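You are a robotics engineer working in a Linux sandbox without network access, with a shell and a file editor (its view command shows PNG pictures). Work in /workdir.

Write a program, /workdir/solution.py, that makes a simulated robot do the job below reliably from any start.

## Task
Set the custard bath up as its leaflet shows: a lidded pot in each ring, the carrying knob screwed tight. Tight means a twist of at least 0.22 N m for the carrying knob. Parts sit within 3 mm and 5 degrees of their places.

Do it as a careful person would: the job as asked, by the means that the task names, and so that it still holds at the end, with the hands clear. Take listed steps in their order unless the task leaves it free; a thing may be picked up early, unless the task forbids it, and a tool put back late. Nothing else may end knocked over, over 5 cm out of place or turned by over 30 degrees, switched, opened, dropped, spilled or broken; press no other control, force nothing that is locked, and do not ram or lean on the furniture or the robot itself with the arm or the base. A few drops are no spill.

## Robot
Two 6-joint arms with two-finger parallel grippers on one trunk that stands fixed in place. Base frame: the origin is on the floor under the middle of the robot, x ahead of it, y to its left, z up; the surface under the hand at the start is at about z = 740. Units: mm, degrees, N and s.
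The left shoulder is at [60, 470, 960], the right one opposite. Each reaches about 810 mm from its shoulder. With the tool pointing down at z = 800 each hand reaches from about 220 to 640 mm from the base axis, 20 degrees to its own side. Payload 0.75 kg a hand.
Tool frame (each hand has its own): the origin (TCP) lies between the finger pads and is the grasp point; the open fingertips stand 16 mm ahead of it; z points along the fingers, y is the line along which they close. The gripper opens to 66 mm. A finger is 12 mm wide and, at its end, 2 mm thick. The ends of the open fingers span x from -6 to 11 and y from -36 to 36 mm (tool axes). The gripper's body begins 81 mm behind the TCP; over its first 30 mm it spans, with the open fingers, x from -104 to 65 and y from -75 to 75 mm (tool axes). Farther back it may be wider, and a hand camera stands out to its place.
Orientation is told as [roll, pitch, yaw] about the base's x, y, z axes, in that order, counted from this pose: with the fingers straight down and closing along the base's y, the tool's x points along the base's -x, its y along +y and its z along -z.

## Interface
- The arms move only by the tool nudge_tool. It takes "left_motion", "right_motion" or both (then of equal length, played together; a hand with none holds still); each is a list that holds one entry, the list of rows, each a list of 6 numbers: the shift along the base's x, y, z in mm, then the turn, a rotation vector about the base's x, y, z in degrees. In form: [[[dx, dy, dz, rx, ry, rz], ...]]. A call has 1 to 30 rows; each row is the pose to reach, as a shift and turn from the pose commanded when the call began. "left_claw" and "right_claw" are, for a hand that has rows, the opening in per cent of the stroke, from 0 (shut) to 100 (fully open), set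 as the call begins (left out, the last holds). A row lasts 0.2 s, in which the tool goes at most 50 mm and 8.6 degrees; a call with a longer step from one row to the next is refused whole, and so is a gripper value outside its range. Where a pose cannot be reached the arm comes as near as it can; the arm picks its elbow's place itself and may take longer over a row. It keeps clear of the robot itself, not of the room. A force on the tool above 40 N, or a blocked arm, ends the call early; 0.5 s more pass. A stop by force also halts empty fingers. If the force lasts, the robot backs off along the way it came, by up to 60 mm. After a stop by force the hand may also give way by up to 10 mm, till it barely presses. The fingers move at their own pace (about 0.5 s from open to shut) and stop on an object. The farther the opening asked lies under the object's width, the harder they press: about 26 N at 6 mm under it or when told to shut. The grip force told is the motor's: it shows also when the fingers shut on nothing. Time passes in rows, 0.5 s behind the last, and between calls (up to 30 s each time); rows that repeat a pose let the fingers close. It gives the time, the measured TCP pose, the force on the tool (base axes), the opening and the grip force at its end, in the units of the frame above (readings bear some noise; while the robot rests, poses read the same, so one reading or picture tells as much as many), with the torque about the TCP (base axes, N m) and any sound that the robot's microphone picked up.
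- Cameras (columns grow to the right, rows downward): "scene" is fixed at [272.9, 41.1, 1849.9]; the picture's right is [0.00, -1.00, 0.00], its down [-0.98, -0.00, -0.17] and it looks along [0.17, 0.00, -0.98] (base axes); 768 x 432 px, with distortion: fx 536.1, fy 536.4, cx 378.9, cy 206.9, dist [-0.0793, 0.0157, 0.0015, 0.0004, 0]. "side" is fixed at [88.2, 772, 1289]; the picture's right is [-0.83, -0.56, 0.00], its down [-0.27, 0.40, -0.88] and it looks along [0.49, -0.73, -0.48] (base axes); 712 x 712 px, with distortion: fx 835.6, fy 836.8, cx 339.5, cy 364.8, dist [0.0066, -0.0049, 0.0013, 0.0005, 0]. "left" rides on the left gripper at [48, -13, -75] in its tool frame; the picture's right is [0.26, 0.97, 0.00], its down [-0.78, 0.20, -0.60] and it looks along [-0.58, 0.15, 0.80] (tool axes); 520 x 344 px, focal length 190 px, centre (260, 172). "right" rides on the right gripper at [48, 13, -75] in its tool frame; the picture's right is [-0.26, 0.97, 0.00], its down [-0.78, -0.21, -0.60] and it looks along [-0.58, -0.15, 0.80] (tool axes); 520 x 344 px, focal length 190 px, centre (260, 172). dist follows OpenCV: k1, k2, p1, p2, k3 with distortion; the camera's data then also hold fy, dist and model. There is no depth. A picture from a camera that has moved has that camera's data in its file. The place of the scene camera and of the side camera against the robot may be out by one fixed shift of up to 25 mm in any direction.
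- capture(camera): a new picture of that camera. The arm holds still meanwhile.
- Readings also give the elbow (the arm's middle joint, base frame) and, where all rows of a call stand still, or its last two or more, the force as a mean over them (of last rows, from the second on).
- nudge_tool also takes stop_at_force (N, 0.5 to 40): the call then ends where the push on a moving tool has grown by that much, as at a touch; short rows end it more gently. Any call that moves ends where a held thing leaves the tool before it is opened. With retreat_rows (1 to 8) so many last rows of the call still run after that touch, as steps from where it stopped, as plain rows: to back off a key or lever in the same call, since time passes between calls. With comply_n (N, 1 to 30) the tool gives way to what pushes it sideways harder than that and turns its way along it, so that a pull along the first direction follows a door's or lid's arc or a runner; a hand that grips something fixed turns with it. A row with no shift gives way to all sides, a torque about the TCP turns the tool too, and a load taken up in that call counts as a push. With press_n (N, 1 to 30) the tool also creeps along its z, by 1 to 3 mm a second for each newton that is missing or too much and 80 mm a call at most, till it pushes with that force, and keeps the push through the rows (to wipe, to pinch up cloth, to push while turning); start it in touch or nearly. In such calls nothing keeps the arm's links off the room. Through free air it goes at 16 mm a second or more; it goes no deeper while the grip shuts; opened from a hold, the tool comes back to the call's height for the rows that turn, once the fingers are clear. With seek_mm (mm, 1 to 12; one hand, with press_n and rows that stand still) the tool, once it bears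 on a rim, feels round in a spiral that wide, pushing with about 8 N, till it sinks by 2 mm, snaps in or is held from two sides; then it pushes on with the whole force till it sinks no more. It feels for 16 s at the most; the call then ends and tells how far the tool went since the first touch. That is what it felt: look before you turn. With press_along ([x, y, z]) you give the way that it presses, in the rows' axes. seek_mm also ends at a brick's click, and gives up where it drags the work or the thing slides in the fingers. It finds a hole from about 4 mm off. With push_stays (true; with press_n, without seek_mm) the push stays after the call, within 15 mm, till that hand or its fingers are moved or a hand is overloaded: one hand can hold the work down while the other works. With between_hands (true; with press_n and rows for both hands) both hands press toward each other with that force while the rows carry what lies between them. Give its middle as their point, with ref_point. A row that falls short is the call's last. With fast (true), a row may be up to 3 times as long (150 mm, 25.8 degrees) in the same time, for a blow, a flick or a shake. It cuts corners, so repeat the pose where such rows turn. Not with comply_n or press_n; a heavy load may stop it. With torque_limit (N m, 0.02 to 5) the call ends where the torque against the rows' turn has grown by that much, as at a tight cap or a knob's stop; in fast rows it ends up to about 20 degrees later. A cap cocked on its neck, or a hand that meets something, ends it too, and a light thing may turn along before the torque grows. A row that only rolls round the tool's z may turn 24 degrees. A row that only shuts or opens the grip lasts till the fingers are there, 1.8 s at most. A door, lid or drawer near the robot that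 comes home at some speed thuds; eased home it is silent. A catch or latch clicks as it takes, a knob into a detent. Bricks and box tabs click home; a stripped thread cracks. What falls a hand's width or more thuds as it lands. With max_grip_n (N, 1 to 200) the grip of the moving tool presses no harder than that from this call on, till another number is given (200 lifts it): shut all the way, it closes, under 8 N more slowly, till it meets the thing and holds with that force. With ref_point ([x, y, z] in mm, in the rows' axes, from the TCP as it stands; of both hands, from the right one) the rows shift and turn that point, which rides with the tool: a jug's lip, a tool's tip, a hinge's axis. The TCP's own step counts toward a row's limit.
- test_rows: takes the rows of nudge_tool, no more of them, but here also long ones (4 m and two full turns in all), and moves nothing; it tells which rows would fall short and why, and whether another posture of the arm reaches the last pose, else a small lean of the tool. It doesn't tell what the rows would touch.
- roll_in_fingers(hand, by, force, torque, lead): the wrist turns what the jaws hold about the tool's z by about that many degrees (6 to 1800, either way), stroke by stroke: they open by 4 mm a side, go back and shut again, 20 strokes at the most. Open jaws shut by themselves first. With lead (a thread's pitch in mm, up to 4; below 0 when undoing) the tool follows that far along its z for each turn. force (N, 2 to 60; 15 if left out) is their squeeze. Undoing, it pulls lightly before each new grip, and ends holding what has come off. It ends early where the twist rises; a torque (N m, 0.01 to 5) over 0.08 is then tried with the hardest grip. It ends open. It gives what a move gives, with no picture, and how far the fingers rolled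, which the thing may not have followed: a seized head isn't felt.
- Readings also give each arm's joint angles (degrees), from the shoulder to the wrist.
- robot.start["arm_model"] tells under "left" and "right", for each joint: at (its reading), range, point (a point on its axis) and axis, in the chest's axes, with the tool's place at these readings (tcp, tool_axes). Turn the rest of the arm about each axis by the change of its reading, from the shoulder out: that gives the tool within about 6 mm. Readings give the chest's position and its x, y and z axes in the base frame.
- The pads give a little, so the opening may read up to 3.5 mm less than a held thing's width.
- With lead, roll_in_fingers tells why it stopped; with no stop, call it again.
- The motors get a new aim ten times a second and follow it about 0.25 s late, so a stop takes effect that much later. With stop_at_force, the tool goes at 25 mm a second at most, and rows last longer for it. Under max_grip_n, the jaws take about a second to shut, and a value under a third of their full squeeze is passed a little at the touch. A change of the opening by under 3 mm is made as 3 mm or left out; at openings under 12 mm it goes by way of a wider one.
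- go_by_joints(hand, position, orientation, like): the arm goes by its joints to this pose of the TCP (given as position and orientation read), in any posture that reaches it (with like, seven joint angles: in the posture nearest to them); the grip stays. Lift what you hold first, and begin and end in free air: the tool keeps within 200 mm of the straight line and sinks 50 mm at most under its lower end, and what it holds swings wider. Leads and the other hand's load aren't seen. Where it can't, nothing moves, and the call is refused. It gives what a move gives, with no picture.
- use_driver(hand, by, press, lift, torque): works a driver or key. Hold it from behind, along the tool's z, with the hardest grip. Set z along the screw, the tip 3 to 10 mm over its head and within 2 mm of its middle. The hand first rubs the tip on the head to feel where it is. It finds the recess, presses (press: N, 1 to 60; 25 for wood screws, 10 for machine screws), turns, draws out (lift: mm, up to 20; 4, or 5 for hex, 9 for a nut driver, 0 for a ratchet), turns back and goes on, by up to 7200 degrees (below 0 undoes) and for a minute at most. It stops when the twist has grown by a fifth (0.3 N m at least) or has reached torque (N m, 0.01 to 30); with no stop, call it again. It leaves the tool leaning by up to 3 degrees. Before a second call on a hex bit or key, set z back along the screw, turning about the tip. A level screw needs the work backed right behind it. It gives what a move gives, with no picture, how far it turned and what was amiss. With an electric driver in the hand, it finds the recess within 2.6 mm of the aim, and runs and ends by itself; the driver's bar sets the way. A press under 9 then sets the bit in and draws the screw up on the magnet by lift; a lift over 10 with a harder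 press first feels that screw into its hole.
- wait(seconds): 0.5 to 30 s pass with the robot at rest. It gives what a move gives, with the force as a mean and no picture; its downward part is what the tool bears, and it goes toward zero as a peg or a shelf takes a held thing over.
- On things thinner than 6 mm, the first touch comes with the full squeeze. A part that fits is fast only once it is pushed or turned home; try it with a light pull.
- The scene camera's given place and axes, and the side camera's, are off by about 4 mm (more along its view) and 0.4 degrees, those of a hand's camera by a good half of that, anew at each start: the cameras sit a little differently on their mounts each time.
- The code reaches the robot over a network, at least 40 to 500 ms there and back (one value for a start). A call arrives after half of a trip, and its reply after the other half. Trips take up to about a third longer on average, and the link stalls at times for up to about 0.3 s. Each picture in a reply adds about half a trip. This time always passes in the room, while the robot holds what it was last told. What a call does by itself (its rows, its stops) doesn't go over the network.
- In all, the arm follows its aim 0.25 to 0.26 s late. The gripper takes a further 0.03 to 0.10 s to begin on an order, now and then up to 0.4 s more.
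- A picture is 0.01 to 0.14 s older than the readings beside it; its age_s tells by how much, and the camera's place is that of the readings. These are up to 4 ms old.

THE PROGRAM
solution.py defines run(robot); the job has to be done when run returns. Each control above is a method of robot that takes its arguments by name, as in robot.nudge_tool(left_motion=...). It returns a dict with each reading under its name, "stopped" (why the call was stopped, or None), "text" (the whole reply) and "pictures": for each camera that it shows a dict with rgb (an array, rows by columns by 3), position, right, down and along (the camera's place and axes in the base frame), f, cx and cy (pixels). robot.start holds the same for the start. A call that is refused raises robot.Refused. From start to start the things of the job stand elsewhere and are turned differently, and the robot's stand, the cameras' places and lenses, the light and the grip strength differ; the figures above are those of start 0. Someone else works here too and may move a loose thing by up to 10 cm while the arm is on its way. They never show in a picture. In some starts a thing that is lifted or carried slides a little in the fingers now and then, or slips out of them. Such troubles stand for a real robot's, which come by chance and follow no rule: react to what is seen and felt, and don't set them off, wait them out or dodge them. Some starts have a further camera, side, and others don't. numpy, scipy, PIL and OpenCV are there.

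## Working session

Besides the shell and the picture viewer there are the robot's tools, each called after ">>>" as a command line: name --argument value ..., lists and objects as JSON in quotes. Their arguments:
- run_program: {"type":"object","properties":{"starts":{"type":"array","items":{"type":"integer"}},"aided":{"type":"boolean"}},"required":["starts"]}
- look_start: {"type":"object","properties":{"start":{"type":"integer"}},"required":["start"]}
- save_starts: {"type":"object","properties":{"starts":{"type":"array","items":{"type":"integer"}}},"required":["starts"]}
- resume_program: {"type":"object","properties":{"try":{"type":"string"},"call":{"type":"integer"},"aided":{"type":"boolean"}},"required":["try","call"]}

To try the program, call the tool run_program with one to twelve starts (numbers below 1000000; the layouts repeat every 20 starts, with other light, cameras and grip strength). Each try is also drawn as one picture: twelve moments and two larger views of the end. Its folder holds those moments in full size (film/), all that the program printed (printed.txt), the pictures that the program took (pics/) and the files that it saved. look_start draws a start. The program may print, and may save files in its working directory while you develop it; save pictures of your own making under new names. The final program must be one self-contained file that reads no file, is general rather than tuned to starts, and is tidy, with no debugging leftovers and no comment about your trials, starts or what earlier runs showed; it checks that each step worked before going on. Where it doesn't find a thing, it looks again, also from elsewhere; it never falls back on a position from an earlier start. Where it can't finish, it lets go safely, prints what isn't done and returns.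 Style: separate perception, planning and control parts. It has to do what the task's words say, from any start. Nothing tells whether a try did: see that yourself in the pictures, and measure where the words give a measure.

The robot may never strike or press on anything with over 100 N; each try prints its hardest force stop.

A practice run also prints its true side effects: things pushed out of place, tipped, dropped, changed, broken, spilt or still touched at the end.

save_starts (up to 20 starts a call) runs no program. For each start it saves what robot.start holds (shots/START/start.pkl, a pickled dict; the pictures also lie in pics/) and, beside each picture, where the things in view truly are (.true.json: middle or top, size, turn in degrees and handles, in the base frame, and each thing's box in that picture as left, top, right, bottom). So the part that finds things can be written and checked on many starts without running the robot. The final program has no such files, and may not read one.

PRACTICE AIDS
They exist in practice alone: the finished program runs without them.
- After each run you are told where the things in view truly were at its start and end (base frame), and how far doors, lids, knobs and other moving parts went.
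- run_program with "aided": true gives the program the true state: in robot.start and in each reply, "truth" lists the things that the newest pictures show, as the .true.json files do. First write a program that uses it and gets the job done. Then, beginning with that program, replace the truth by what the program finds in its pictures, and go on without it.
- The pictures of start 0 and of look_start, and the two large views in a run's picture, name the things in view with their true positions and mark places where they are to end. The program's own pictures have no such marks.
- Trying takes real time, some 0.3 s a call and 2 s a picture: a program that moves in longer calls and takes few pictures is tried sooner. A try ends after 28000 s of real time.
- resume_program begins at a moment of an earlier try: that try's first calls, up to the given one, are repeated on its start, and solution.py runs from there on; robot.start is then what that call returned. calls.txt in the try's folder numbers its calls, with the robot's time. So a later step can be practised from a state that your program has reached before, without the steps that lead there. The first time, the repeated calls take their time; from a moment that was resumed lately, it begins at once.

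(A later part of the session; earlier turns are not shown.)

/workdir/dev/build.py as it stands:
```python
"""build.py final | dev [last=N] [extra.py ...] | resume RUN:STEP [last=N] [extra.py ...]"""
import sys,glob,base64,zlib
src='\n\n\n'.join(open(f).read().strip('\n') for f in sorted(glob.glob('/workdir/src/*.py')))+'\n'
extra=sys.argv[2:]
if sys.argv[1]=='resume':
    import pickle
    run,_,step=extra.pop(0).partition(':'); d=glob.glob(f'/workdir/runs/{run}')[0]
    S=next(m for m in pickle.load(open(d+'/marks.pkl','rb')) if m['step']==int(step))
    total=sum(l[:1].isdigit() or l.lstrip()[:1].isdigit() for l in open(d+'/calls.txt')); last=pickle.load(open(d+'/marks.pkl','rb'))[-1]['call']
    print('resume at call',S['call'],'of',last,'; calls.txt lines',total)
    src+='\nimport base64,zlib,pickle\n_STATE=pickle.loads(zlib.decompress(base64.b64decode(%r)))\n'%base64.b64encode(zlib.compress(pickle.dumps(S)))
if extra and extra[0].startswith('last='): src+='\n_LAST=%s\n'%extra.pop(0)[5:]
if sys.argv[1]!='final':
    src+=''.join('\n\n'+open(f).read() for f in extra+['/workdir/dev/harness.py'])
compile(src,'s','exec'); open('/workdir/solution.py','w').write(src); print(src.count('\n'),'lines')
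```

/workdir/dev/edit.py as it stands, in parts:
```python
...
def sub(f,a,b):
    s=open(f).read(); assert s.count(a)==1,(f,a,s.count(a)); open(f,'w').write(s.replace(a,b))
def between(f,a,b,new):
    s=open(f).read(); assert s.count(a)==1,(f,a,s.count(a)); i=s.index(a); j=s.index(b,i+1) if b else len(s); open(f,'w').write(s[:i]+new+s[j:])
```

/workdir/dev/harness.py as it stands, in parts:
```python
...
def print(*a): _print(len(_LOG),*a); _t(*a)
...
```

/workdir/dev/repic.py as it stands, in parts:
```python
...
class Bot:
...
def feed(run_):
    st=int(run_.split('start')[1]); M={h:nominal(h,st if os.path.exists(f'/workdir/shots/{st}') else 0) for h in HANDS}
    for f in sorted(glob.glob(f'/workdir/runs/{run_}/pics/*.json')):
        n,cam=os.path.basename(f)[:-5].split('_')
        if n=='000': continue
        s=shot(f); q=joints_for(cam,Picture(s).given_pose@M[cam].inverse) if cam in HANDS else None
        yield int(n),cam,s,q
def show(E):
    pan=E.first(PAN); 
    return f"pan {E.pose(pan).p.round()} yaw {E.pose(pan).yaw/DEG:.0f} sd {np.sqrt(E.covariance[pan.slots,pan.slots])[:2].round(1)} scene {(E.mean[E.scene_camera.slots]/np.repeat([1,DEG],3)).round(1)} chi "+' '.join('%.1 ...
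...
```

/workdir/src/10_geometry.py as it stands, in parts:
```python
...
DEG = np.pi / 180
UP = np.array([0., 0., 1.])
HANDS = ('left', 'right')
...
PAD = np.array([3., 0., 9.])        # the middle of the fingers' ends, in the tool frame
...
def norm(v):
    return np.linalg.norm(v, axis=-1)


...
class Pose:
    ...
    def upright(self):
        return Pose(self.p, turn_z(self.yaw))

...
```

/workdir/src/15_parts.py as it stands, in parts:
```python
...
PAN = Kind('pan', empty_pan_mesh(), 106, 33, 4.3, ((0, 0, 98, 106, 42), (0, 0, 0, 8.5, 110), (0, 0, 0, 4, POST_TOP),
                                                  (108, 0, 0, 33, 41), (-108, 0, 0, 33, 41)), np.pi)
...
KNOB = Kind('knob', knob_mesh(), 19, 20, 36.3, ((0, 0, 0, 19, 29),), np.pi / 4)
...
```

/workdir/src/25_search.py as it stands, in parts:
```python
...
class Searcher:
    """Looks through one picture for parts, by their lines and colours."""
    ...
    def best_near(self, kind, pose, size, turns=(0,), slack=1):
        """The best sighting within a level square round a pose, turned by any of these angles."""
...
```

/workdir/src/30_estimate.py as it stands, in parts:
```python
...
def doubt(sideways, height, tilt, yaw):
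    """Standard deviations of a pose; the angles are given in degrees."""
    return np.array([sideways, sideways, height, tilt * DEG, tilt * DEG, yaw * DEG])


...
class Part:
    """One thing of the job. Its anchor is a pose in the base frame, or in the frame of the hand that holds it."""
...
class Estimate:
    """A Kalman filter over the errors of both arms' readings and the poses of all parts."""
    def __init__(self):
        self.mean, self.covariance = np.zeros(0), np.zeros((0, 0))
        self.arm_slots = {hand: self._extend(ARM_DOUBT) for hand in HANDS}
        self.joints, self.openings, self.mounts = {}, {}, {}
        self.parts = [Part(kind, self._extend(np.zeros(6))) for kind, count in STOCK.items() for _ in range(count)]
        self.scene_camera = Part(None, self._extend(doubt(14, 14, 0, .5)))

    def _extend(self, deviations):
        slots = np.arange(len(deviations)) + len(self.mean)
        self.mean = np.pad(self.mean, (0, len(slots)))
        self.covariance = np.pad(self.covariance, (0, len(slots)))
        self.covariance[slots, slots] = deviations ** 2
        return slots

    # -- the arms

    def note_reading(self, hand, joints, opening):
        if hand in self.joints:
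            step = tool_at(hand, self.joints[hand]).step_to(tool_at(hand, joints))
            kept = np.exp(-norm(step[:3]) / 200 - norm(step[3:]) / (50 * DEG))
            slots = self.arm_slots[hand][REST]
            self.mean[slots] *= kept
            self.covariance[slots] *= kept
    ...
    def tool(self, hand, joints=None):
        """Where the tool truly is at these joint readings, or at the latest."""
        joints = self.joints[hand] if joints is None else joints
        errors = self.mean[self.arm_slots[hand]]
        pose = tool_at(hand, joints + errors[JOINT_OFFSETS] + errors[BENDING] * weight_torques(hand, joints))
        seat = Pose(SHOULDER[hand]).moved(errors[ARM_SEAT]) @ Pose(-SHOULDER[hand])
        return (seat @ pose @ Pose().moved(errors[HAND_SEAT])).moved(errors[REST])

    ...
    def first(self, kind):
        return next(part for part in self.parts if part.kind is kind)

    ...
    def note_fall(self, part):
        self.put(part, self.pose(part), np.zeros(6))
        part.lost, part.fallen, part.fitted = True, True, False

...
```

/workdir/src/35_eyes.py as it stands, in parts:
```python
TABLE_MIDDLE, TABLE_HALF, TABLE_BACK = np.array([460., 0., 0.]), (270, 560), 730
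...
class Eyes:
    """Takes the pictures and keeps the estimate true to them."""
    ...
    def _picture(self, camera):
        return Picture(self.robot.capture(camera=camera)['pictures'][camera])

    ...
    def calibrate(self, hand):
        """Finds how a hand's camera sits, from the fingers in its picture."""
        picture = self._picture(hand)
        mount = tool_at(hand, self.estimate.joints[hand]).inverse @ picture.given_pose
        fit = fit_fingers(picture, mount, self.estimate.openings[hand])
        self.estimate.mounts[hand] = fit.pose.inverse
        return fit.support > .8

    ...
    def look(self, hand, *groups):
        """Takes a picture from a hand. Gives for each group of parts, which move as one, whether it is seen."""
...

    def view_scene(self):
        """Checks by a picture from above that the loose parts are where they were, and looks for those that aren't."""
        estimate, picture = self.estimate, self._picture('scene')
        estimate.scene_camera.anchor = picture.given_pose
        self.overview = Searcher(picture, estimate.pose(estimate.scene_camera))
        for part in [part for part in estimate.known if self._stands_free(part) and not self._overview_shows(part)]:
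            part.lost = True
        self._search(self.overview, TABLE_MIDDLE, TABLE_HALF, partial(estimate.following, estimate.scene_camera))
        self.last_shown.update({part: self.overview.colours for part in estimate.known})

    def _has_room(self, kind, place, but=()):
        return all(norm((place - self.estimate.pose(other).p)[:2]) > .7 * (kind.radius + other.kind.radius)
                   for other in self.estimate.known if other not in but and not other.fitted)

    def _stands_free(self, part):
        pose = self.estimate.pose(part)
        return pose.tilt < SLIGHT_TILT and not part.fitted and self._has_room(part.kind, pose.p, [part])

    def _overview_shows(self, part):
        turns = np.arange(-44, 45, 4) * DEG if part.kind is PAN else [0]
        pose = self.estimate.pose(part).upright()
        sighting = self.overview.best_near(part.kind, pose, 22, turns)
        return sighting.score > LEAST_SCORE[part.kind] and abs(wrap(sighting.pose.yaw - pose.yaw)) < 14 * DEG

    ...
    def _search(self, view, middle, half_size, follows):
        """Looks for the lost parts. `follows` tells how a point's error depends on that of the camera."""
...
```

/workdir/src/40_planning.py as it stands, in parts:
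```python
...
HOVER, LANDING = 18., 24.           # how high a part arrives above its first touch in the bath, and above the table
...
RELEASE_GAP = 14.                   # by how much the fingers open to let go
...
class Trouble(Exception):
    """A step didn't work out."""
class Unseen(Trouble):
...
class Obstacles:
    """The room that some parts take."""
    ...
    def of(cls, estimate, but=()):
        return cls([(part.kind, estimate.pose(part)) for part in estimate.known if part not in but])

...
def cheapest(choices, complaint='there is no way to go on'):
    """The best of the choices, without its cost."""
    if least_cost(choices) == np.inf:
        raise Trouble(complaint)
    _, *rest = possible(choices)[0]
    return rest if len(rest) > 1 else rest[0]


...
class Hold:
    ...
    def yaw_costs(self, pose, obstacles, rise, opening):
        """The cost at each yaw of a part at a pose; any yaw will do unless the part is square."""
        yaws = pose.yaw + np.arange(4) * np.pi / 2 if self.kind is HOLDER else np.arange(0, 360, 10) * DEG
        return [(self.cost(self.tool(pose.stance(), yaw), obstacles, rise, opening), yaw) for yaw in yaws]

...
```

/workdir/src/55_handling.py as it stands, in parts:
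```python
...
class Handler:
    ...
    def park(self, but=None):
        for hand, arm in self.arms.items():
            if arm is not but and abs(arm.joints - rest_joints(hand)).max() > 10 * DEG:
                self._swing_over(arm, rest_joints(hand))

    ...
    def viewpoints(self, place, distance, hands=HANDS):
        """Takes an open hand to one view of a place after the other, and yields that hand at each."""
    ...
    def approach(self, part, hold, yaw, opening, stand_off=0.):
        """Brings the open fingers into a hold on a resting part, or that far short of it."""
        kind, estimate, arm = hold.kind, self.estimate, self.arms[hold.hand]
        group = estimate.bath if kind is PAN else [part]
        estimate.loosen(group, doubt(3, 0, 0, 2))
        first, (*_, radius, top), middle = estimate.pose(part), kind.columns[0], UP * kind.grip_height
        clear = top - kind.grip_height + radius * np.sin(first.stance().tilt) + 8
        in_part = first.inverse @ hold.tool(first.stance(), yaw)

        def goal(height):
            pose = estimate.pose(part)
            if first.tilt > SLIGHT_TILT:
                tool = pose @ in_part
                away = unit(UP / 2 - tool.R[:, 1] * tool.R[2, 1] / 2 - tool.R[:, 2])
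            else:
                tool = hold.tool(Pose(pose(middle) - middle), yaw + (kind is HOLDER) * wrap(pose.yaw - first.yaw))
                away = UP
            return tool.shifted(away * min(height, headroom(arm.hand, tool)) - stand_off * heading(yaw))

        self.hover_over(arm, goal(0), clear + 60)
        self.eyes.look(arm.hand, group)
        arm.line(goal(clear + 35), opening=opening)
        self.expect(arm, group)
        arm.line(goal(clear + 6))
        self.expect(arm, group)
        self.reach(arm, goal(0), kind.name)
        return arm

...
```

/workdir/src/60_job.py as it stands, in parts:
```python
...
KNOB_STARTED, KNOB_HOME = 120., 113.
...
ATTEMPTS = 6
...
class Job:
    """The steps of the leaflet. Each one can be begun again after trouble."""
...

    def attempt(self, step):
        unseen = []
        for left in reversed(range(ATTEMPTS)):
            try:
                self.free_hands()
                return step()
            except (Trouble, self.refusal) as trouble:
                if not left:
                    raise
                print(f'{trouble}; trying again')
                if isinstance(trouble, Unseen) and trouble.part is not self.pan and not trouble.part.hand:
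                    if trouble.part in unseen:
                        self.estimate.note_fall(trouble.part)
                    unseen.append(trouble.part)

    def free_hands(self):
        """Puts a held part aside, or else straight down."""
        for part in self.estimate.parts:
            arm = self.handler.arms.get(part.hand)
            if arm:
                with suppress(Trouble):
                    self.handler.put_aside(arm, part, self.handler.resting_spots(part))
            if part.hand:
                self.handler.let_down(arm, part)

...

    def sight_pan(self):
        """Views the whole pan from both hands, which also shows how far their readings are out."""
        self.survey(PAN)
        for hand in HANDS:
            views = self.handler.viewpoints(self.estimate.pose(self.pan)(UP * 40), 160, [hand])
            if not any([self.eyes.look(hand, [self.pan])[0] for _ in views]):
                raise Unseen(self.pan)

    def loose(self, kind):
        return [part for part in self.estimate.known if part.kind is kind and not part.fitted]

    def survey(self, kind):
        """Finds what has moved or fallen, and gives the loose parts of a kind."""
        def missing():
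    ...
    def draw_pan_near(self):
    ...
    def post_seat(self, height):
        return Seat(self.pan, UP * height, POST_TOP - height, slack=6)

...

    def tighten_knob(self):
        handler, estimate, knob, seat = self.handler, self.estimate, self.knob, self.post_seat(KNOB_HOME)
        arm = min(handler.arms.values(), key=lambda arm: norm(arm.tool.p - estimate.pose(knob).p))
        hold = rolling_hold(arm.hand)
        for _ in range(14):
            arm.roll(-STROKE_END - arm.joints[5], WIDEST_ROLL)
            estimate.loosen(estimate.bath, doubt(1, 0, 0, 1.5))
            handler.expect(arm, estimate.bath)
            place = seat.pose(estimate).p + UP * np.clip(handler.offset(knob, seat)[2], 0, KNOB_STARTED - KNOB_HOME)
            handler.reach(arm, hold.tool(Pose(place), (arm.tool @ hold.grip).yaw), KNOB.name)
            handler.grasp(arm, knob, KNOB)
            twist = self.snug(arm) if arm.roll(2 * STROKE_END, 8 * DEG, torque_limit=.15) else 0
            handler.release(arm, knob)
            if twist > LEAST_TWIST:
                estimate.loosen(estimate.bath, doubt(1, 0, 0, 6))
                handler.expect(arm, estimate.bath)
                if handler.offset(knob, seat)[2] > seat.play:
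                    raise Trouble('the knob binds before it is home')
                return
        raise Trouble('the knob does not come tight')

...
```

```bash
cd /workdir/dev && cat > /tmp/e.py <<'EOF'
from edit import *
sub('30_estimate.py','''        self.scene_camera = Part(None, self._extend(doubt(14, 14, 0, .5)))
''','''        self.scene_camera = Part(None, self._extend(doubt(14, 14, 0, .5)))
        self.first_covariance = self.covariance.copy()
''')
sub('30_estimate.py','''        return slots

    # -- the arms
''','''        return slots

    def start_afresh(self):
        """Forgets how far the arms and the scene camera are out, and where things are; keeps the bath's make-up."""
        for part in self.parts:
            part.anchor, part.lost = self.pose(part), not part.fitted
        self.mean, self.covariance = np.zeros_like(self.mean), self.first_covariance.copy()

    # -- the arms
''')
between('35_eyes.py','    def view_scene(self):','    def _has_room','''    def view_scene(self):
        """Takes a picture from above, looks for the loose parts that aren't where they were, and gives those."""
        estimate, picture = self.estimate, self._picture('scene')
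        estimate.scene_camera.anchor = picture.given_pose
        self.overview = Searcher(picture, estimate.pose(estimate.scene_camera))
        moved = [part for part in estimate.known if self._stands_free(part) and not self._overview_shows(part)]
        for part in moved:
            part.lost = True
        self._search(self.overview, TABLE_MIDDLE, TABLE_HALF, partial(estimate.following, estimate.scene_camera))
        self.last_shown.update({part: self.overview.colours for part in estimate.known})
        return moved

''')
sub('55_handling.py','group = estimate.bath if kind is PAN else [part]','group = estimate.bath if part in estimate.bath else [part]')
between('60_job.py','    def attempt(self, step):','    def free_hands','''    def attempt(self, step):
        """Tries a step until it works. What is twice not where it should be is looked for from scratch."""
        unseen = []
        for left in reversed(range(ATTEMPTS)):
            try:
                self.free_hands()
                if unseen.count(self.pan) > 1:
                    self.sight_pan()
                    unseen.clear()
                return step()
            except (Trouble, self.refusal) as trouble:
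                if not left:
                    raise
                print(f'{trouble}; trying again')
                if isinstance(trouble, Unseen) and not trouble.part.hand:
                    if trouble.part in unseen and trouble.part is not self.pan:
                        self.estimate.note_fall(trouble.part)
                    unseen.append(trouble.part)

''')
between('60_job.py','    def sight_pan(self):','    def loose(','''    def sight_pan(self):
        """Views the pan from above and from both hands. If it stands still, that shows how far each camera is out."""
        self.estimate.start_afresh()
        self.survey(PAN)
        for hand in HANDS:
            views = self.handler.viewpoints(self.estimate.pose(self.pan)(UP * 40), 160, [hand])
            if not any([self.eyes.look(hand, self.estimate.bath)[0] for _ in views]):
                raise Unseen(self.pan)
        self.handler.park()
        if self.pan in self.eyes.view_scene():
            raise Trouble('the pan moved while it was being viewed')

''')
sub('60_job.py','''    def tighten_knob(self):
        handler, estimate, knob, seat = self.handler, self.estimate, self.knob, self.post_seat(KNOB_HOME)
        arm = min(handler.arms.values(), key=lambda arm: norm(arm.tool.p - estimate.pose(knob).p))
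''','''    def arm_at_knob(self):
        """The arm whose open fingers are round the started knob. If there is none, one is brought there."""
        estimate, opening = self.estimate, KNOB.grip_width + RELEASE_GAP
        for arm in self.handler.arms.values():
            if norm(arm.tool(PAD) - estimate.pose(self.knob)(UP * KNOB.grip_height)) < 25:
                return arm
        self.draw_pan_near()
        pose, obstacles = estimate.pose(self.knob), Obstacles.of(estimate, [self.knob])
        hold, yaw = cheapest([(cost, hold, yaw) for hold in map(rolling_hold, HANDS) for cost, yaw
                              in hold.yaw_costs(pose, obstacles, HOVER, opening)], 'no hand reaches the knob')
        return self.handler.approach(self.knob, hold, yaw, opening)

    def tighten_knob(self):
        handler, estimate, knob, seat = self.handler, self.estimate, self.knob, self.post_seat(KNOB_HOME)
        arm = self.arm_at_knob()
''')
EOF
python -c "exec(open('/tmp/e.py').read())" && cd /workdir && awk 'length>120' src/*.py; cat dev/x_slide.py dev/x_drop.py; cat src/15_parts.py
cd dev && cat > /tmp/t.py <<'EOF'
from repic import *
for run_,upto in (('028_start59',34),('028_start55',21),('028_start52',40),('028_start53',40),('028_start54',40),('028_start56',40),('028_start57',40),('028_start58',40),('028_start60',40),('028_start62',40)):
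    E=Estimate(); B=Bot(); Y=Eyes(B,E); sc=0
    for n,cam,s,q in feed(run_):
        B.cam,B.shot=cam,s
        if cam=='scene':
            if not sc: E.start_afresh()
            p0=E.pose(E.first(PAN)).upright()
            m=Y.view_scene(); sc+=1
            if sc==2:
                b=Y.overview.best_near(PAN,p0,22,np.arange(-44,45,4)*DEG)
                print(run_,n,'moved',[p.kind.name for p in m],'score %.2f'%b.score,(b.pose.p-p0.p).round(1),show(E)); break
            continue
        E.note_reading(cam,q,66.)
        if cam not in E.mounts: Y.calibrate(cam); continue
        Y.look(cam,E.bath)
EOF
python -c "exec(open('/tmp/t.py').read())"
```

```text
def _slides(self):
    def to(x,y):
        self.pan_home=np.array([x,y,TABLE_Z]); self.push_pan_back(); print('pushed',x,y,'->',self.estimate.pose(self.pan).p[:2],round(self.estimate.pose(self.pan).yaw/DEG))
    def draw():
        self.draw_pan_near(); print('drawn',self.estimate.pose(self.pan).p[:2],round(self.estimate.pose(self.pan).yaw/DEG),'home',self.pan_home)
    def back():
        self.push_pan_back(); print('back',self.estimate.pose(self.pan).p[:2],round(self.estimate.pose(self.pan).yaw/DEG))
    yield 'ready', self.prepare
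    yield 'find', self.sight_pan
    yield 'draw', draw
    yield 'back', back
    yield 'draw', draw
    yield 'far', partial(to,648,-48)
    yield 'draw', draw
    yield 'left', partial(to,385,45)
    yield 'draw', draw
Job.steps=_slides
# practice fixture: lets go of some parts on their way, so that the recovery code gets exercised
_bring=Handler.bring; _DONE=set(); _RS=[]
def _b(self,arm,part,seat):
    if not _RS: _RS.append(np.random.RandomState(int(abs(self.estimate.pose(part).p[0])*1000)))
    rs,k=_RS[0],part.kind
    if k.name in _DONE or rs.rand()>{'pot':.35,'lid':.5}.get(k.name,.4): return _bring(self,arm,part,seat)
    if k is not LID or rs.rand()<.5: _DONE.add(k.name)
    through=arm.through; share=rs.uniform(.1,1)
    def cut(path,**o):
        del arm.through
        through(path[:int(len(path)*share)+1]); p=self.estimate.pose(part).p
        arm.set_fingers(min(k.grip_width+12,66)); arm.set_fingers(0)
        print('FIXTURE let go',k.name,round(share,2),p.round(),'from pan',(p-self.estimate.pose(self.estimate.parts[0]).p).round()); return 'left'
    arm.through=cut
    try: return _bring(self,arm,part,seat)
    finally: arm.__dict__.pop('through',None)
Handler.bring=_b
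POST_TOP, WALL_RADIUS = 123.5, 102.
RING_CENTRES = [np.array([41. * x, 41. * y, 0.]) for x in (1, -1) for y in (1, -1)]


def pan_mesh(inside, *more):
    bowl = sweep(section(96), [(99, 0, 'blue'), (105.7, 39.8, 'black'), (104.4, 42), (102.5, 39.8, 'cream'), *inside])
    bends = np.array([(103, -28.3, 33.1), (127.7, -21.1, 36), (127.7, 21.1, 36), (103, 28.3, 33.1)])
    handles = [rod(a * (s, s, 1), b * (s, s, 1), 4.2, 'blue') for s in (1, -1) for a, b in zip(bends, bends[1:])]
    return Mesh(bowl, *more, *handles)


def empty_pan_mesh():
    post = sweep(SQUARE, [(6, 4, 'steel'), (6, 107.9, 'steel'), (4.2, 112.3), (0, 112.3)])
    stud = sweep(section(16), [(3.9, 112.3, 'steel'), (3.9, 121.7), (3, POST_TOP, 'steel'), (0, POST_TOP)])
    return pan_mesh([(96, 8), (90, 4), (7, 4)], post, stud)


def post_end_mesh():
    """The post as it shows from above, through the trivet's bore."""
    return Mesh(sweep(SQUARE, [(5.6, 90, 'steel'), (5.6, 107.9), (0, 108)]),
                sweep(section(16), [(3.3, 122.5, 'steel'), (3.3, POST_TOP), (0, POST_TOP)]))


def trivet_mesh():
    plate = sweep(section(96), [(13.5, 9, 'steel'), (91, 9), (91, 9.7), (13.5, 9.7)])
    hub = sweep(section(32), [(13.5, 9.7, 'steel'), (13.5, 27, 'steel'), (8.87, 27, 'black'), (8.87, 2.7), (14, 0)])
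    return Mesh(plate, hub)


def sleeve_mesh():
    return Mesh(sweep(section(32), [(11, 0, 'red'), (14.4, 0), (14.4, 14), (13.8, 15), (9.96, 15, 'red'),
                                    (8.9, 1.8), (11, 0)]))


def holder_mesh():
    ring = [(28.5, 2.5, 'steel'), (33.7, 2.5), (33.7, 3), (28.5, 3), (28.5, 2.5), (33.7, 2.5)]
    tube = sweep(SQUARE, [(10.5, 3, 'steel'), (10.5, 66, 'steel'), (6.2, 66, 'black'), (6.2, 0)])
    return Mesh(tube, *(sweep(section(40), ring, Pose(centre)) for centre in RING_CENTRES))


def knob_mesh():
    boss = sweep(section(24), [(0, 0, 'black'), (9.8, 0), (11, 15)])
    head = sweep(section(48, 8, .095), [(0, 15, 'black'), (18.75, 15), (18.75, 26.3), (10, 26.3)])
    top = sweep(section(32), [(17, 26.3, 'black'), (16.25, 29), (0, 29)])
    return Mesh(boss, head, top)


def pot_mesh():
    return Mesh(sweep(section(48), [(0, 0, 'clay'), (21, 0, 'clay'), (25.35, 8), (26, 18), (25.25, 58, 'white'),
                                    (23.15, 58, 'white'), (23.15, 46, 'custard'), (0, 46)]))


def lid_mesh():
    return Mesh(sweep(section(48), [(0, 0, 'white'), (21, 0), (22, 7.3), (26.6, 7.3), (26.6, 8.6),
                                    (6.7, 16.7, 'clay'), (8.3, 28), (6.7, 30), (0, 30)]))


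@dataclass(frozen=True, eq=False)
class Kind:
    """What is known of a sort of part. Its frame stands in the middle of its foot, z up."""
    name: str
    mesh: Mesh
    radius: float
    grip_height: float
    grip_width: float       # as the gripper reads it
    columns: tuple          # its room, as tubes (x, y, inner radius, outer radius, top); the first one is gripped
    period: float = 0.      # the turn after which it looks the same again; 0 if it is round


PAN = Kind('pan', empty_pan_mesh(), 106, 33, 4.3, ((0, 0, 98, 106, 42), (0, 0, 0, 8.5, 110), (0, 0, 0, 4, POST_TOP),
                                                  (108, 0, 0, 33, 41), (-108, 0, 0, 33, 41)), np.pi)
TRIVET = Kind('trivet', trivet_mesh(), 91, 21, 26.4, ((0, 0, 0, 14, 27), (0, 0, 0, 91, 10)))
SLEEVE = Kind('sleeve', sleeve_mesh(), 14.5, 11, 27.3, ((0, 0, 0, 14.5, 15),))
HOLDER = Kind('holder', holder_mesh(), 92, 52, 20.5, ((0, 0, 0, 15, 66), (0, 0, 0, 28, 3),
                                                      *((x, y, 28.5, 34, 3) for x, y, _ in RING_CENTRES)), np.pi / 2)
KNOB = Kind('knob', knob_mesh(), 19, 20, 36.3, ((0, 0, 0, 19, 29),), np.pi / 4)
POT = Kind('pot', pot_mesh(), 26, 47, 51, ((0, 0, 0, 26, 58),))
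LID = Kind('lid', lid_mesh(), 27, 25, 15.4, ((0, 0, 0, 9, 30), (0, 0, 0, 27, 12)))
PAN_HANDLES = replace(PAN, columns=PAN.columns[-2:])
LID_BY_ITS_RIM = replace(LID, grip_height=8, grip_width=51.5)
KNOB_BY_ITS_BOSS = replace(KNOB, grip_height=7, grip_width=20)
STOCK = {PAN: 1, TRIVET: 1, LID: 4, SLEEVE: 1, POT: 4, KNOB: 1, HOLDER: 1}
POST_END = post_end_mesh()
PAN_WITH_ANYTHING = pan_mesh([(100, 27), (99, 27, 'anything'), (0, 27)])
028_start59 34 moved ['pan'] score 0.35 [-11.  11.   0.] pan [460.  72. 740.] yaw -88 sd [6.4 6.6] scene [-24.3  25.2  -8.2   0.    0.    0.2] chi 1.0 1.1
028_start55 21 moved ['pan'] score 0.32 [11.   2.2  0. ] pan [597. -93. 740.] yaw -84 sd [10.8  8.6] scene [ 33.6 -30.   15.4   0.    0.   -0.2] chi 2.6 0.0
028_start52 35 moved [] score 0.84 [0. 0. 0.] pan [544. -22. 740.] yaw -85 sd [3.6 3.8] scene [13.9 10.5  1.4  0.   0.  -0. ] chi 4.2 1.9
028_start53 34 moved [] score 0.82 [0. 0. 0.] pan [566. -29. 740.] yaw 85 sd [3.7 4.1] scene [  3.8 -10.8   2.1   0.    0.   -0.1] chi 1.9 1.2
028_start54 34 moved [] score 0.83 [1.6 1.6 0. ] pan [557. -12. 740.] yaw -88 sd [3.8 4.1] scene [ 5.6 -4.3  2.8  0.   0.  -0. ] chi 0.7 1.5
028_start56 34 moved [] score 0.88 [ 1.6 -1.6  0. ] pan [556. -17. 740.] yaw -84 sd [3.6 3.8] scene [ 2.6 13.7  3.   0.   0.   0.1] chi 2.6 2.0
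028_start57 34 moved [] score 0.78 [ 2.2 -2.2  0. ] pan [523. -22. 740.] yaw -84 sd [3.7 3.7] scene [ 5.1  1.6  1.1  0.   0.  -0. ] chi 1.2 1.3
028_start58 35 moved [] score 0.83 [ 2.2 -2.2  0. ] pan [506. -14. 740.] yaw -85 sd [3.4 3.7] scene [-5.5 12.5  2.2  0.   0.   0.2] chi 1.1 0.9
028_start60 35 moved [] score 0.84 [ 2.2 -2.2  0. ] pan [542. -25. 740.] yaw -86 sd [3.7 3.7] scene [16.  13.   4.1  0.   0.  -0.1] chi 0.8 1.7
028_start62 34 moved [] score 0.85 [-2.2 -2.2  0. ] pan [541. -15. 740.] yaw -81 sd [3.6 3.8] scene [-16.   14.7  -2.4   0.    0.    0.1] chi 1.6 1.9
```

```bash
cd /workdir && cat > dev/x_resight.py <<'EOF'
# practice fixture: pretends that the pan was not seen, so that the fresh sighting gets exercised at several stages
def _failing(name,calls):
    old=getattr(Job,name); n=[0]
    def new(self,*a):
        n[0]+=1
        if n[0] in calls: raise Unseen(self.pan)
        return old(self,*a)
    setattr(Job,name,new)
_failing('draw_pan_near',(1,2)); _failing('tighten_knob',(1,2)); _failing('fit_pot',(3,4)); _failing('fit_lid',(3,4)); _failing('push_pan_back',(1,2))
_sp=Job.sight_pan
def _sight(self):
    a=self.estimate.pose(self.pan).p; _sp(self); E=self.estimate
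    print('sighted',a[:2].round(),'->',E.pose(self.pan).p[:2].round(),'scene',E.mean[E.scene_camera.slots][:3].round())
Job.sight_pan=_sight
EOF
python dev/build.py dev dev/x_resight.py
```

```text
2411 lines
```

>>> run_program --starts '[55,59,3,14,28,46]'

```text
start 55: the program ran to its end; ended at 1505 s after 648 calls; force stops 0; side effects: none; picture: runs/029_start55/film.png
truly, at the start (base frame, mm): water bath pan middle [499.0, -16.0, 802.0], turned -84.0 degrees; perforated steel trivet middle [594.0, 342.0, 764.0], turned -95.0 degrees; spacer sleeve middle [617.0, 194.0, 757.0], turned -95.0 degrees; four-ring pot holder middle [617.0, -391.0, 783.0], turned -86.0 degrees; custard pot middle [537.0, -241.0, 779.0], turned -86.0 degrees; pot lid middle [510.0, 204.0, 765.0], turned -95.0 degrees; custard pot middle [452.0, -247.0, 779.0], turned -86.0 degrees; pot lid middle [435.0, 216.0, 765.0], turned -95.0 degrees; custard pot middle [457.0, -332.0, 779.0], turned -86.0 degrees; pot lid middle [443.0, 301.0, 765.0], turned -95.0 degrees; custard pot middle [463.0, -417.0, 779.0], turned -86.0 degrees; pot lid middle [451.0, 386.0, 765.0], turned -95.0 degrees; carrying knob middle [637.0, -240.0, 764.0], turned -86.0 degrees; pot board middle [558.0, -340.0, 745.0], turned -86.0 degrees; checked napkin middle [475.0, -644.0, 758.0], its own corners [[512.0, -611.0, 741.0], [571.0, -702.0, 741.0], [487.0, -741.0, 741.0], [345.0, -535.0, 741.0]], 28% lying open; trivet board middle [547.0, 306.0, 745.0], turned -95.0 degrees
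truly, at the end (base frame, mm): water bath pan middle [512.0, -16.0, 802.0], turned -83.0 degrees; perforated steel trivet middle [512.0, -16.0, 759.0], turned -140.0 degrees; spacer sleeve middle [513.0, -16.0, 780.0], turned -121.0 degrees; four-ring pot holder middle [513.0, -17.0, 820.0], turned 7.0 degrees; custard pot middle [466.0, 19.0, 783.0], turned -151.0 degrees; pot lid middle [467.0, 19.0, 821.0], turned -100.0 degrees; custard pot middle [548.0, 28.0, 783.0], turned 89.0 degrees; pot lid middle [549.0, 28.0, 821.0], turned 169.0 degrees; custard pot middle [558.0, -54.0, 783.0], turned -2.0 degrees; pot lid middle [558.0, -54.0, 821.0], turned -50.0 degrees; custard pot middle [477.0, -63.0, 783.0], turned -42.0 degrees; pot lid middle [476.0, -62.0, 821.0], turned 80.0 degrees; carrying knob middle [512.0, -16.0, 868.0], turned 146.0 degrees; checked napkin middle [475.0, -644.0, 758.0], its own corners [[512.0, -611.0, 741.0], [571.0, -702.0, 741.0], [487.0, -741.0, 741.0], [345.0, -535.0, 741.0]], 28% lying open; pot board middle [558.0, -340.0, 745.0], turned -86.0 degrees; trivet board middle [547.0, 306.0, 745.0], turned -95.0 degrees
26 sighted [0. 0.] -> [495. -22.] scene [ 6. -3.  0.]
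26 the pan is not where it should be; trying again
26 the pan is not where it should be; trying again
48 sighted [495. -22.] -> [495. -21.] scene [ 5. -3.  1.]
219 the pan is not where it should be; trying again
219 the pan is not where it should be; trying again
243 sighted [344. -55.] -> [342. -55.] scene [ 6. -2.  2.]
306    ! ['stopped in row 11 (right hand): the torque grew by the amount asked; the commanded pose is now the measured one']
311   twist 0.435
372 the pan is not where it should be; trying again
372 the pan is not where it should be; trying again
393 sighted [343. -57.] -> [340. -59.] scene [ 5. -2.  1.]
500 the pan is not where it should be; trying again
500 the pan is not where it should be; trying again
521 sighted [343. -58.] -> [342. -59.] scene [ 6. -2.  2.]
603 the pan is not where it should be; trying again
603 the pan is not where it should be; trying again
623 sighted [343. -58.] -> [341. -57.] scene [ 6. -1.  1.]
648 pics 192 clock 1504 real s 1803 cpu 75

start 59: the program ran to its end; ended at 1219 s after 659 calls; force stops 0; side effects: none; picture: runs/029_start59/film.png
truly, at the start (base frame, mm): water bath pan middle [526.0, -21.0, 802.0], turned -87.0 degrees; perforated steel trivet middle [574.0, 347.0, 764.0], turned -89.0 degrees; spacer sleeve middle [614.0, 203.0, 757.0], turned -89.0 degrees; four-ring pot holder middle [596.0, -379.0, 783.0], turned -88.0 degrees; custard pot middle [519.0, -227.0, 779.0], turned -88.0 degrees; pot lid middle [506.0, 201.0, 765.0], turned -89.0 degrees; custard pot middle [435.0, -230.0, 779.0], turned -88.0 degrees; pot lid middle [431.0, 204.0, 765.0], turned -89.0 degrees; custard pot middle [438.0, -315.0, 779.0], turned -88.0 degrees; pot lid middle [429.0, 289.0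, 765.0], turned -89.0 degrees; custard pot middle [442.0, -400.0, 779.0], turned -88.0 degrees; pot lid middle [428.0, 374.0, 765.0], turned -89.0 degrees; carrying knob middle [620.0, -228.0, 764.0], turned -88.0 degrees; pot board middle [539.0, -326.0, 745.0], turned -88.0 degrees; trivet board middle [532.0, 306.0, 745.0], turned -89.0 degrees
truly, at the end (base frame, mm): water bath pan middle [530.0, -25.0, 802.0], turned -87.0 degrees; perforated steel trivet middle [530.0, -24.0, 759.0], turned -37.0 degrees; spacer sleeve middle [530.0, -25.0, 780.0], turned -79.0 degrees; four-ring pot holder middle [530.0, -26.0, 820.0], turned 3.0 degrees; custard pot middle [486.0, 12.0, 783.0], turned -154.0 degrees; pot lid middle [485.0, 13.0, 821.0], turned -106.0 degrees; custard pot middle [568.0, 17.0, 783.0], turned 76.0 degrees; pot lid middle [567.0, 16.0, 821.0], turned -116.0 degrees; custard pot middle [572.0, -65.0, 783.0], turned 5.0 degrees; pot lid middle [573.0, -65.0, 821.0], turned -35.0 degrees; custard pot middle [492.0, -68.0, 783.0], turned -35.0 degrees; pot lid middle [491.0, -69.0, 821.0], turned 84.0 degrees; carrying knob middle [530.0, -25.0, 868.0], turned 142.0 degrees; checked napkin middle [475.0, -644.0, 758.0], its own corners [[512.0, -611.0, 741.0], [571.0, -702.0, 741.0], [487.0, -741.0, 741.0], [345.0, -535.0, 741.0]], 28% lying open; pot board middle [539.0, -326.0, 745.0], turned -88.0 degrees; trivet board middle [532.0, 306.0, 745.0], turned -89.0 degrees
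24 sighted [0. 0.] -> [525. -19.] scene [  3. -16.   0.]
24 the pan is not where it should be; trying again
24 the pan is not where it should be; trying again
44 sighted [525. -19.] -> [525. -19.] scene [  3. -15.   1.]
225 the pan is not where it should be; trying again
225 the pan is not where it should be; trying again
248 sighted [346. -56.] -> [345. -55.] scene [  1. -15.   1.]
311    ! ['stopped in row 10 (right hand): the torque grew by the amount asked; the commanded pose is now the measured one']
322   twist 0.471
383 the pan is not where it should be; trying again
383 the pan is not where it should be; trying again
404 sighted [345. -59.] -> [344. -58.] scene [  2. -17.   2.]
510 the pan is not where it should be; trying again
510 the pan is not where it should be; trying again
531 sighted [345. -61.] -> [343. -58.] scene [  1. -14.   1.]
614 the pan is not where it should be; trying again
614 the pan is not where it should be; trying again
634 sighted [344. -59.] -> [343. -58.] scene [  1. -15.   1.]
659 pics 194 clock 1218 real s 1554 cpu 79

start 3: the program ran to its end; ended at 1292 s after 681 calls; force stops 0; side effects: none; picture: runs/029_start3/film.png
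truly, at the start (base frame, mm): water bath pan middle [533.0, -22.0, 802.0], turned -86.0 degrees; perforated steel trivet middle [595.0, 330.0, 764.0], turned -99.0 degrees; spacer sleeve middle [608.0, 181.0, 757.0], turned -99.0 degrees; four-ring pot holder middle [613.0, -384.0, 783.0], turned -87.0 degrees; custard pot middle [534.0, -233.0, 779.0], turned -87.0 degrees; pot lid middle [501.0, 199.0, 765.0], turned -99.0 degrees; custard pot middle [449.0, -238.0, 779.0], turned -87.0 degrees; pot lid middle [428.0, 216.0, 765.0], turned -99.0 degrees; custard pot middle [454.0, -323.0, 779.0], turned -87.0 degrees; pot lid middle [442.0, 300.0, 765.0], turned -99.0 degrees; custard pot middle [459.0, -407.0, 779.0], turned -87.0 degrees; pot lid middle [456.0, 384.0, 765.0], turned -99.0 degrees; carrying knob middle [634.0, -232.0, 764.0], turned -87.0 degrees; pot board middle [554.0, -332.0, 745.0], turned -87.0 degrees; trivet board middle [546.0, 298.0, 745.0], turned -99.0 degrees
truly, at the end (base frame, mm): water bath pan middle [519.0, -15.0, 802.0], turned -87.0 degrees; perforated steel trivet middle [518.0, -15.0, 759.0], turned -144.0 degrees; spacer sleeve middle [520.0, -15.0, 780.0], turned -128.0 degrees; four-ring pot holder middle [519.0, -15.0, 820.0], turned 3.0 degrees; custard pot middle [476.0, 24.0, 783.0], turned -154.0 degrees; pot lid middle [477.0, 23.0, 821.0], turned -127.0 degrees; custard pot middle [558.0, 26.0, 783.0], turned 76.0 degrees; pot lid middle [556.0, 26.0, 821.0], turned -127.0 degrees; custard pot middle [562.0, -54.0, 783.0], turned -15.0 degrees; pot lid middle [561.0, -54.0, 821.0], turned -54.0 degrees; custard pot middle [479.0, -59.0, 783.0], turned -47.0 degrees; pot lid middle [478.0, -59.0, 821.0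], turned 72.0 degrees; carrying knob middle [519.0, -15.0, 868.0], turned 121.0 degrees; checked napkin middle [475.0, -644.0, 758.0], its own corners [[512.0, -611.0, 741.0], [571.0, -702.0, 741.0], [487.0, -741.0, 741.0], [345.0, -535.0, 741.0]], 28% lying open; pot board middle [554.0, -332.0, 745.0], turned -87.0 degrees; trivet board middle [546.0, 298.0, 745.0], turned -99.0 degrees
26 sighted [0. 0.] -> [529. -21.] scene [-12.  -2.  -4.]
26 the pan is not where it should be; trying again
26 the pan is not where it should be; trying again
48 sighted [529. -21.] -> [530. -18.] scene [-10.   2.  -2.]
68    ! ["right hand out of reach, approached as far as the arm can: row 1 (row 1: the arm would meet the robot's body; short by 4.0 mm and 0.0 degrees)"]
71    ! ["right hand out of reach, approached as far as the arm can: row 1 (row 1: the arm would meet the robot's body; short by 4.0 mm and 1.0 degrees)"]
230 the pan is not where it should be; trying again
230 the pan is not where it should be; trying again
259 sighted [348. -56.] -> [349. -57.] scene [-15.  -3.  -1.]
321    ! ['stopped in row 9 (right hand): the torque grew by the amount asked; the commanded pose is now the measured one']
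335   twist 0.42
347 the pot is not where it should be; trying again
375 the pan is not where it should be; trying again
375 the pan is not where it should be; trying again
396 sighted [344. -64.] -> [345. -64.] scene [-13.  -4.  -1.]
530 the pan is not where it should be; trying again
530 the pan is not where it should be; trying again
552 sighted [346. -65.] -> [346. -64.] scene [-12.  -4.  -1.]
634 the pan is not where it should be; trying again
634 the pan is not where it should be; trying again
655 sighted [345. -64.] -> [348. -64.] scene [-10.  -4.  -1.]
681 pics 197 clock 1292 real s 1605 cpu 79

start 14: the program ran to its end; ended at 827 s after 427 calls; force stops 0; side effects: none; picture: runs/029_start14/film.png
truly, at the start (base frame, mm): water bath pan middle [557.0, -17.0, 802.0], turned -88.0 degrees; perforated steel trivet middle [601.0, 348.0, 764.0], turned -99.0 degrees; spacer sleeve middle [615.0, 199.0, 757.0], turned -99.0 degrees; four-ring pot holder middle [596.0, -390.0, 783.0], turned -94.0 degrees; custard pot middle [538.0, -230.0, 779.0], turned -94.0 degrees; pot lid middle [508.0, 216.0, 765.0], turned -99.0 degrees; custard pot middle [453.0, -224.0, 779.0], turned -94.0 degrees; pot lid middle [435.0, 233.0, 765.0], turned -99.0 degrees; custard pot middle [447.0, -309.0, 779.0], turned -94.0 degrees; pot lid middle [448.0, 317.0, 765.0], turned -99.0 degrees; custard pot middle [441.0, -393.0, 779.0], turned -94.0 degrees; pot lid middle [461.0, 401.0, 765.0], turned -99.0 degrees; carrying knob middle [638.0, -243.0, 764.0], turned -94.0 degrees; pot board middle [546.0, -331.0, 745.0], turned -94.0 degrees
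truly, at the end (base frame, mm): water bath pan middle [341.0, -56.0, 802.0], turned -90.0 degrees; perforated steel trivet middle [341.0, -55.0, 759.0], turned 163.0 degrees; spacer sleeve middle [341.0, -55.0, 780.0], turned -129.0 degrees; four-ring pot holder middle [341.0, -56.0, 820.0], turned 1.0 degrees; custard pot middle [538.0, -230.0, 779.0], turned -94.0 degrees; pot lid middle [508.0, 216.0, 765.0], turned -99.0 degrees; custard pot middle [453.0, -224.0, 779.0], turned -94.0 degrees; pot lid middle [435.0, 233.0, 765.0], turned -99.0 degrees; custard pot middle [447.0, -309.0, 779.0], turned -94.0 degrees; pot lid middle [448.0, 317.0, 765.0], turned -99.0 degrees; custard pot middle [441.0, -393.0, 779.0], turned -94.0 degrees; pot lid middle [461.0, 401.0, 765.0], turned -99.0 degrees; carrying knob middle [355.0, -331.0, 754.0], turned -172.0 degrees; checked napkin middle [475.0, -644.0, 758.0], its own corners [[512.0, -611.0, 741.0], [571.0, -702.0, 741.0], [487.0, -741.0, 741.0], [345.0, -535.0, 741.0]], 28% lying open; pot board middle [546.0, -331.0, 745.0], turned -94.0 degrees; trivet board middle [552.0, 315.0, 745.0], turned -99.0 degrees
26 sighted [0. 0.] -> [558. -13.] scene [-9. -3. -2.]
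26 the pan is not where it should be; trying again
26 the pan is not where it should be; trying again
48 sighted [558. -13.] -> [558. -13.] scene [-9. -2. -2.]
203 the knob is not where it should be; trying again
274 the thread did not take the knob; trying again
308 the thread did not take the knob; trying again
348 the thread did not take the knob; trying again
383 the thread did not take the knob; trying again
417 Giving up: the thread did not take the knob. Not done: start the knob on its thread; screw the knob tight; set pot 1 in its ring; set pot 2 in its ring; set pot 3 in its ring; set pot 4 in its ring; put the lid on pot 1; put the lid on pot 2; put the lid on pot 3; put the lid on pot 4; look the bath over; slide the pan back to where it stood; take the hands clear.
427 pics 127 clock 827 real s 961 cpu 47

start 28: the program ran to its end; ended at 1280 s after 725 calls; force stops 0; side effects: none; picture: runs/029_start28/film.png
truly, at the start (base frame, mm): water bath pan middle [477.0, -10.0, 802.0], turned -94.0 degrees; perforated steel trivet middle [586.0, 349.0, 764.0], turned -88.0 degrees; spacer sleeve middle [628.0, 205.0, 757.0], turned -88.0 degrees; four-ring pot holder middle [600.0, -369.0, 783.0], turned -86.0 degrees; custard pot middle [519.0, -219.0, 779.0], turned -86.0 degrees; pot lid middle [521.0, 201.0, 765.0], turned -88.0 degrees; custard pot middle [435.0, -225.0, 779.0], turned -86.0 degrees; pot lid middle [445.0, 203.0, 765.0], turned -88.0 degrees; custard pot middle [441.0, -310.0, 779.0], turned -86.0 degrees; pot lid middle [442.0, 288.0, 765.0], turned -88.0 degrees; custard pot middle [446.0, -394.0, 779.0], turned -86.0 degrees; pot lid middle [439.0, 373.0, 765.0], turned -88.0 degrees; carrying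 knob middle [620.0, -217.0, 764.0], turned -86.0 degrees; pot board middle [541.0, -318.0, 745.0], turned -86.0 degrees
truly, at the end (base frame, mm): water bath pan middle [459.0, -8.0, 802.0], turned -99.0 degrees; perforated steel trivet middle [459.0, -7.0, 759.0], turned -139.0 degrees; spacer sleeve middle [460.0, -8.0, 780.0], turned -117.0 degrees; four-ring pot holder middle [460.0, -8.0, 820.0], turned -9.0 degrees; custard pot middle [425.0, 38.0, 783.0], turned -164.0 degrees; pot lid middle [426.0, 37.0, 821.0], turned -113.0 degrees; custard pot middle [505.0, 26.0, 783.0], turned 66.0 degrees; pot lid middle [504.0, 26.0, 821.0], turned -105.0 degrees; custard pot middle [493.0, -56.0, 783.0], turned -22.0 degrees; pot lid middle [493.0, -57.0, 821.0], turned -25.0 degrees; custard pot middle [412.0, -42.0, 783.0], turned -53.0 degrees; pot lid middle [412.0, -43.0, 821.0], turned 131.0 degrees; carrying knob middle [459.0, -8.0, 868.0], turned 114.0 degrees; checked napkin middle [475.0, -644.0, 758.0], its own corners [[512.0, -611.0, 741.0], [571.0, -702.0, 741.0], [487.0, -741.0, 741.0], [345.0, -535.0, 741.0]], 28% lying open; pot board middle [541.0, -318.0, 745.0], turned -86.0 degrees; trivet board middle [545.0, 307.0, 745.0], turned -88.0 degrees
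1.]
24 the pan is not where it should be; trying again
24 the pan is not where it should be; trying again
44 sighted [479. -14.] -> [481. -10.] scene [-5.  4.  1.]
65    ! ["right hand out of reach, approached as far as the arm can: row 1 (row 1: the arm would meet the robot's body; short by 5.0 mm and 0.0 degrees)"]
68    ! ["right hand out of reach, approached as far as the arm can: row 2 (row 2: the arm would meet the robot's body; short by 12.0 mm and 2.0 degrees)"]
71    ! ["right hand out of reach, approached as far as the arm can: row 2 (row 2: the arm would meet the robot's body; short by 25.0 mm and 4.0 degrees)"]
74    ! ["right hand out of reach, approached as far as the arm can: row 2 (row 2: the arm would meet the robot's body; short by 36.0 mm and 6.0 degrees)"]
77    ! ["right hand out of reach, approached as far as the arm can: row 2 (row 2: the arm would meet the robot's body; short by 16.0 mm and 2.0 degrees)"]
80    ! ["right hand out of reach, approached as far as the arm can: row 2 (row 2: the arm would meet the robot's body; short by 24.0 mm and 4.0 degrees)"]
83    ! ["right hand out of reach, approached as far as the arm can: row 2 (row 2: the arm would meet the robot's body; short by 30.0 mm and 5.0 degrees)"]
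86    ! ["right hand out of reach, approached as far as the arm can: row 2 (row 2: the arm would meet the robot's body; short by 38.0 mm and 7.0 degrees)"]
89    ! ["right hand out of reach, approached as far as the arm can: row 2 (row 2: the arm would meet the robot's body; short by 43.0 mm and 7.0 degrees)"]
93 the pan does not slide; trying again
197 the holder is not where it should be; trying again
287 the pan is not where it should be; trying again
287 the pan is not where it should be; trying again
316 sighted [337. -54.] -> [335. -58.] scene [-5. -1. -1.]
379    ! ['stopped in row 11 (right hand): the torque grew by the amount asked; the commanded pose is now the measured one']
386   twist 0.437
447 the pan is not where it should be; trying again
447 the pan is not where it should be; trying again
469 sighted [334. -66.] -> [334. -65.] scene [-6.  0. -1.]
576 the pan is not where it should be; trying again
576 the pan is not where it should be; trying again
598 sighted [332. -65.] -> [334. -66.] scene [-7. -1. -1.]
680 the pan is not where it should be; trying again
680 the pan is not where it should be; trying again
701 sighted [332. -65.] -> [334. -65.] scene [-6.  0. -1.]
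725 pics 215 clock 1280 real s 1644 cpu 89

start 46: the program ran to its end; ended at 1245 s after 656 calls; force stops 0; side effects: none; picture: runs/029_start46/film.png
truly, at the start (base frame, mm): water bath pan middle [547.0, -18.0, 802.0], turned -85.0 degrees; perforated steel trivet middle [574.0, 338.0, 764.0], turned -86.0 degrees; spacer sleeve middle [622.0, 196.0, 757.0], turned -86.0 degrees; four-ring pot holder middle [610.0, -385.0, 783.0], turned -90.0 degrees; custard pot middle [540.0, -230.0, 779.0], turned -90.0 degrees; pot lid middle [514.0, 188.0, 765.0], turned -86.0 degrees; custard pot middle [455.0, -230.0, 779.0], turned -90.0 degrees; pot lid middle [439.0, 188.0, 765.0], turned -86.0 degrees; custard pot middle [455.0, -315.0, 779.0], turned -90.0 degrees; pot lid middle [433.0, 272.0, 765.0], turned -86.0 degrees; custard pot middle [455.0, -400.0, 779.0], turned -90.0 degrees; pot lid middle [426.0, 357.0, 765.0], turned -86.0 degrees; carrying knob middle [640.0, -235.0, 764.0], turned -90.0 degrees; pot board middle [555.0, -330.0, 745.0], turned -90.0 degrees; trivet board middle [534.0, 295.0, 745.0], turned -86.0 degrees; checked napkin middle [475.0, -644.0, 758.0], its own corners [[512.0, -611.0, 741.0], [571.0, -702.0, 741.0], [487.0, -741.0, 741.0], [345.0, -535.0, 741.0]], 28% lying open
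truly, at the end (base frame, mm): water bath pan middle [545.0, -20.0, 802.0], turned -91.0 degrees; perforated steel trivet middle [546.0, -20.0, 759.0], turned 175.0 degrees; spacer sleeve middle [545.0, -20.0, 780.0], turned -115.0 degrees; four-ring pot holder middle [545.0, -21.0, 820.0], turned -1.0 degrees; custard pot middle [504.0, 20.0, 783.0], turned -151.0 degrees; pot lid middle [505.0, 20.0, 821.0], turned -115.0 degrees; custard pot middle [587.0, 18.0, 783.0], turned 80.0 degrees; pot lid middle [586.0, 18.0, 821.0], turned -125.0 degrees; custard pot middle [585.0, -64.0, 783.0], turned -10.0 degrees; pot lid middle [585.0, -64.0, 821.0], turned -35.0 degrees; custard pot middle [503.0, -61.0, 783.0], turned -50.0 degrees; pot lid middle [502.0, -60.0, 821.0], turned 95.0 degrees; carrying knob middle [545.0, -20.0, 868.0], turned 119.0 degrees; checked napkin middle [475.0, -644.0, 758.0], its own corners [[512.0, -611.0, 741.0], [571.0, -702.0, 741.0], [487.0, -741.0, 741.0], [345.0, -535.0, 741.0]], 28% lying open; trivet board middle [534.0, 295.0, 745.0], turned -86.0 degrees; pot board middle [555.0, -330.0, 745.0], turned -90.0 degrees
26 sighted [0. 0.] -> [540. -22.] scene [-15.   7.  -7.]
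26 the pan is not where it should be; trying again
26 the pan is not where it should be; trying again
48 sighted [540. -22.] -> [540. -22.] scene [-15.   7.  -7.]
222 the pan is not where it should be; trying again
222 the pan is not where it should be; trying again
246 sighted [345. -54.] -> [342. -56.] scene [-18.   9.  -4.]
308    ! ['stopped in row 10 (right hand): the torque grew by the amount asked; the commanded pose is now the measured one']
318   twist 0.441
378 the pan is not where it should be; trying again
378 the pan is not where it should be; trying again
400 sighted [341. -57.] -> [344. -59.] scene [-14.   7.  -3.]
506 the pan is not where it should be; trying again
506 the pan is not where it should be; trying again
528 sighted [343. -58.] -> [341. -58.] scene [-16.   7.  -3.]
608 the pan is not where it should be; trying again
608 the pan is not where it should be; trying again
629 sighted [342. -58.] -> [341. -57.] scene [-17.   8.  -4.]
656 pics 193 clock 1244 real s 1570 cpu 76
```

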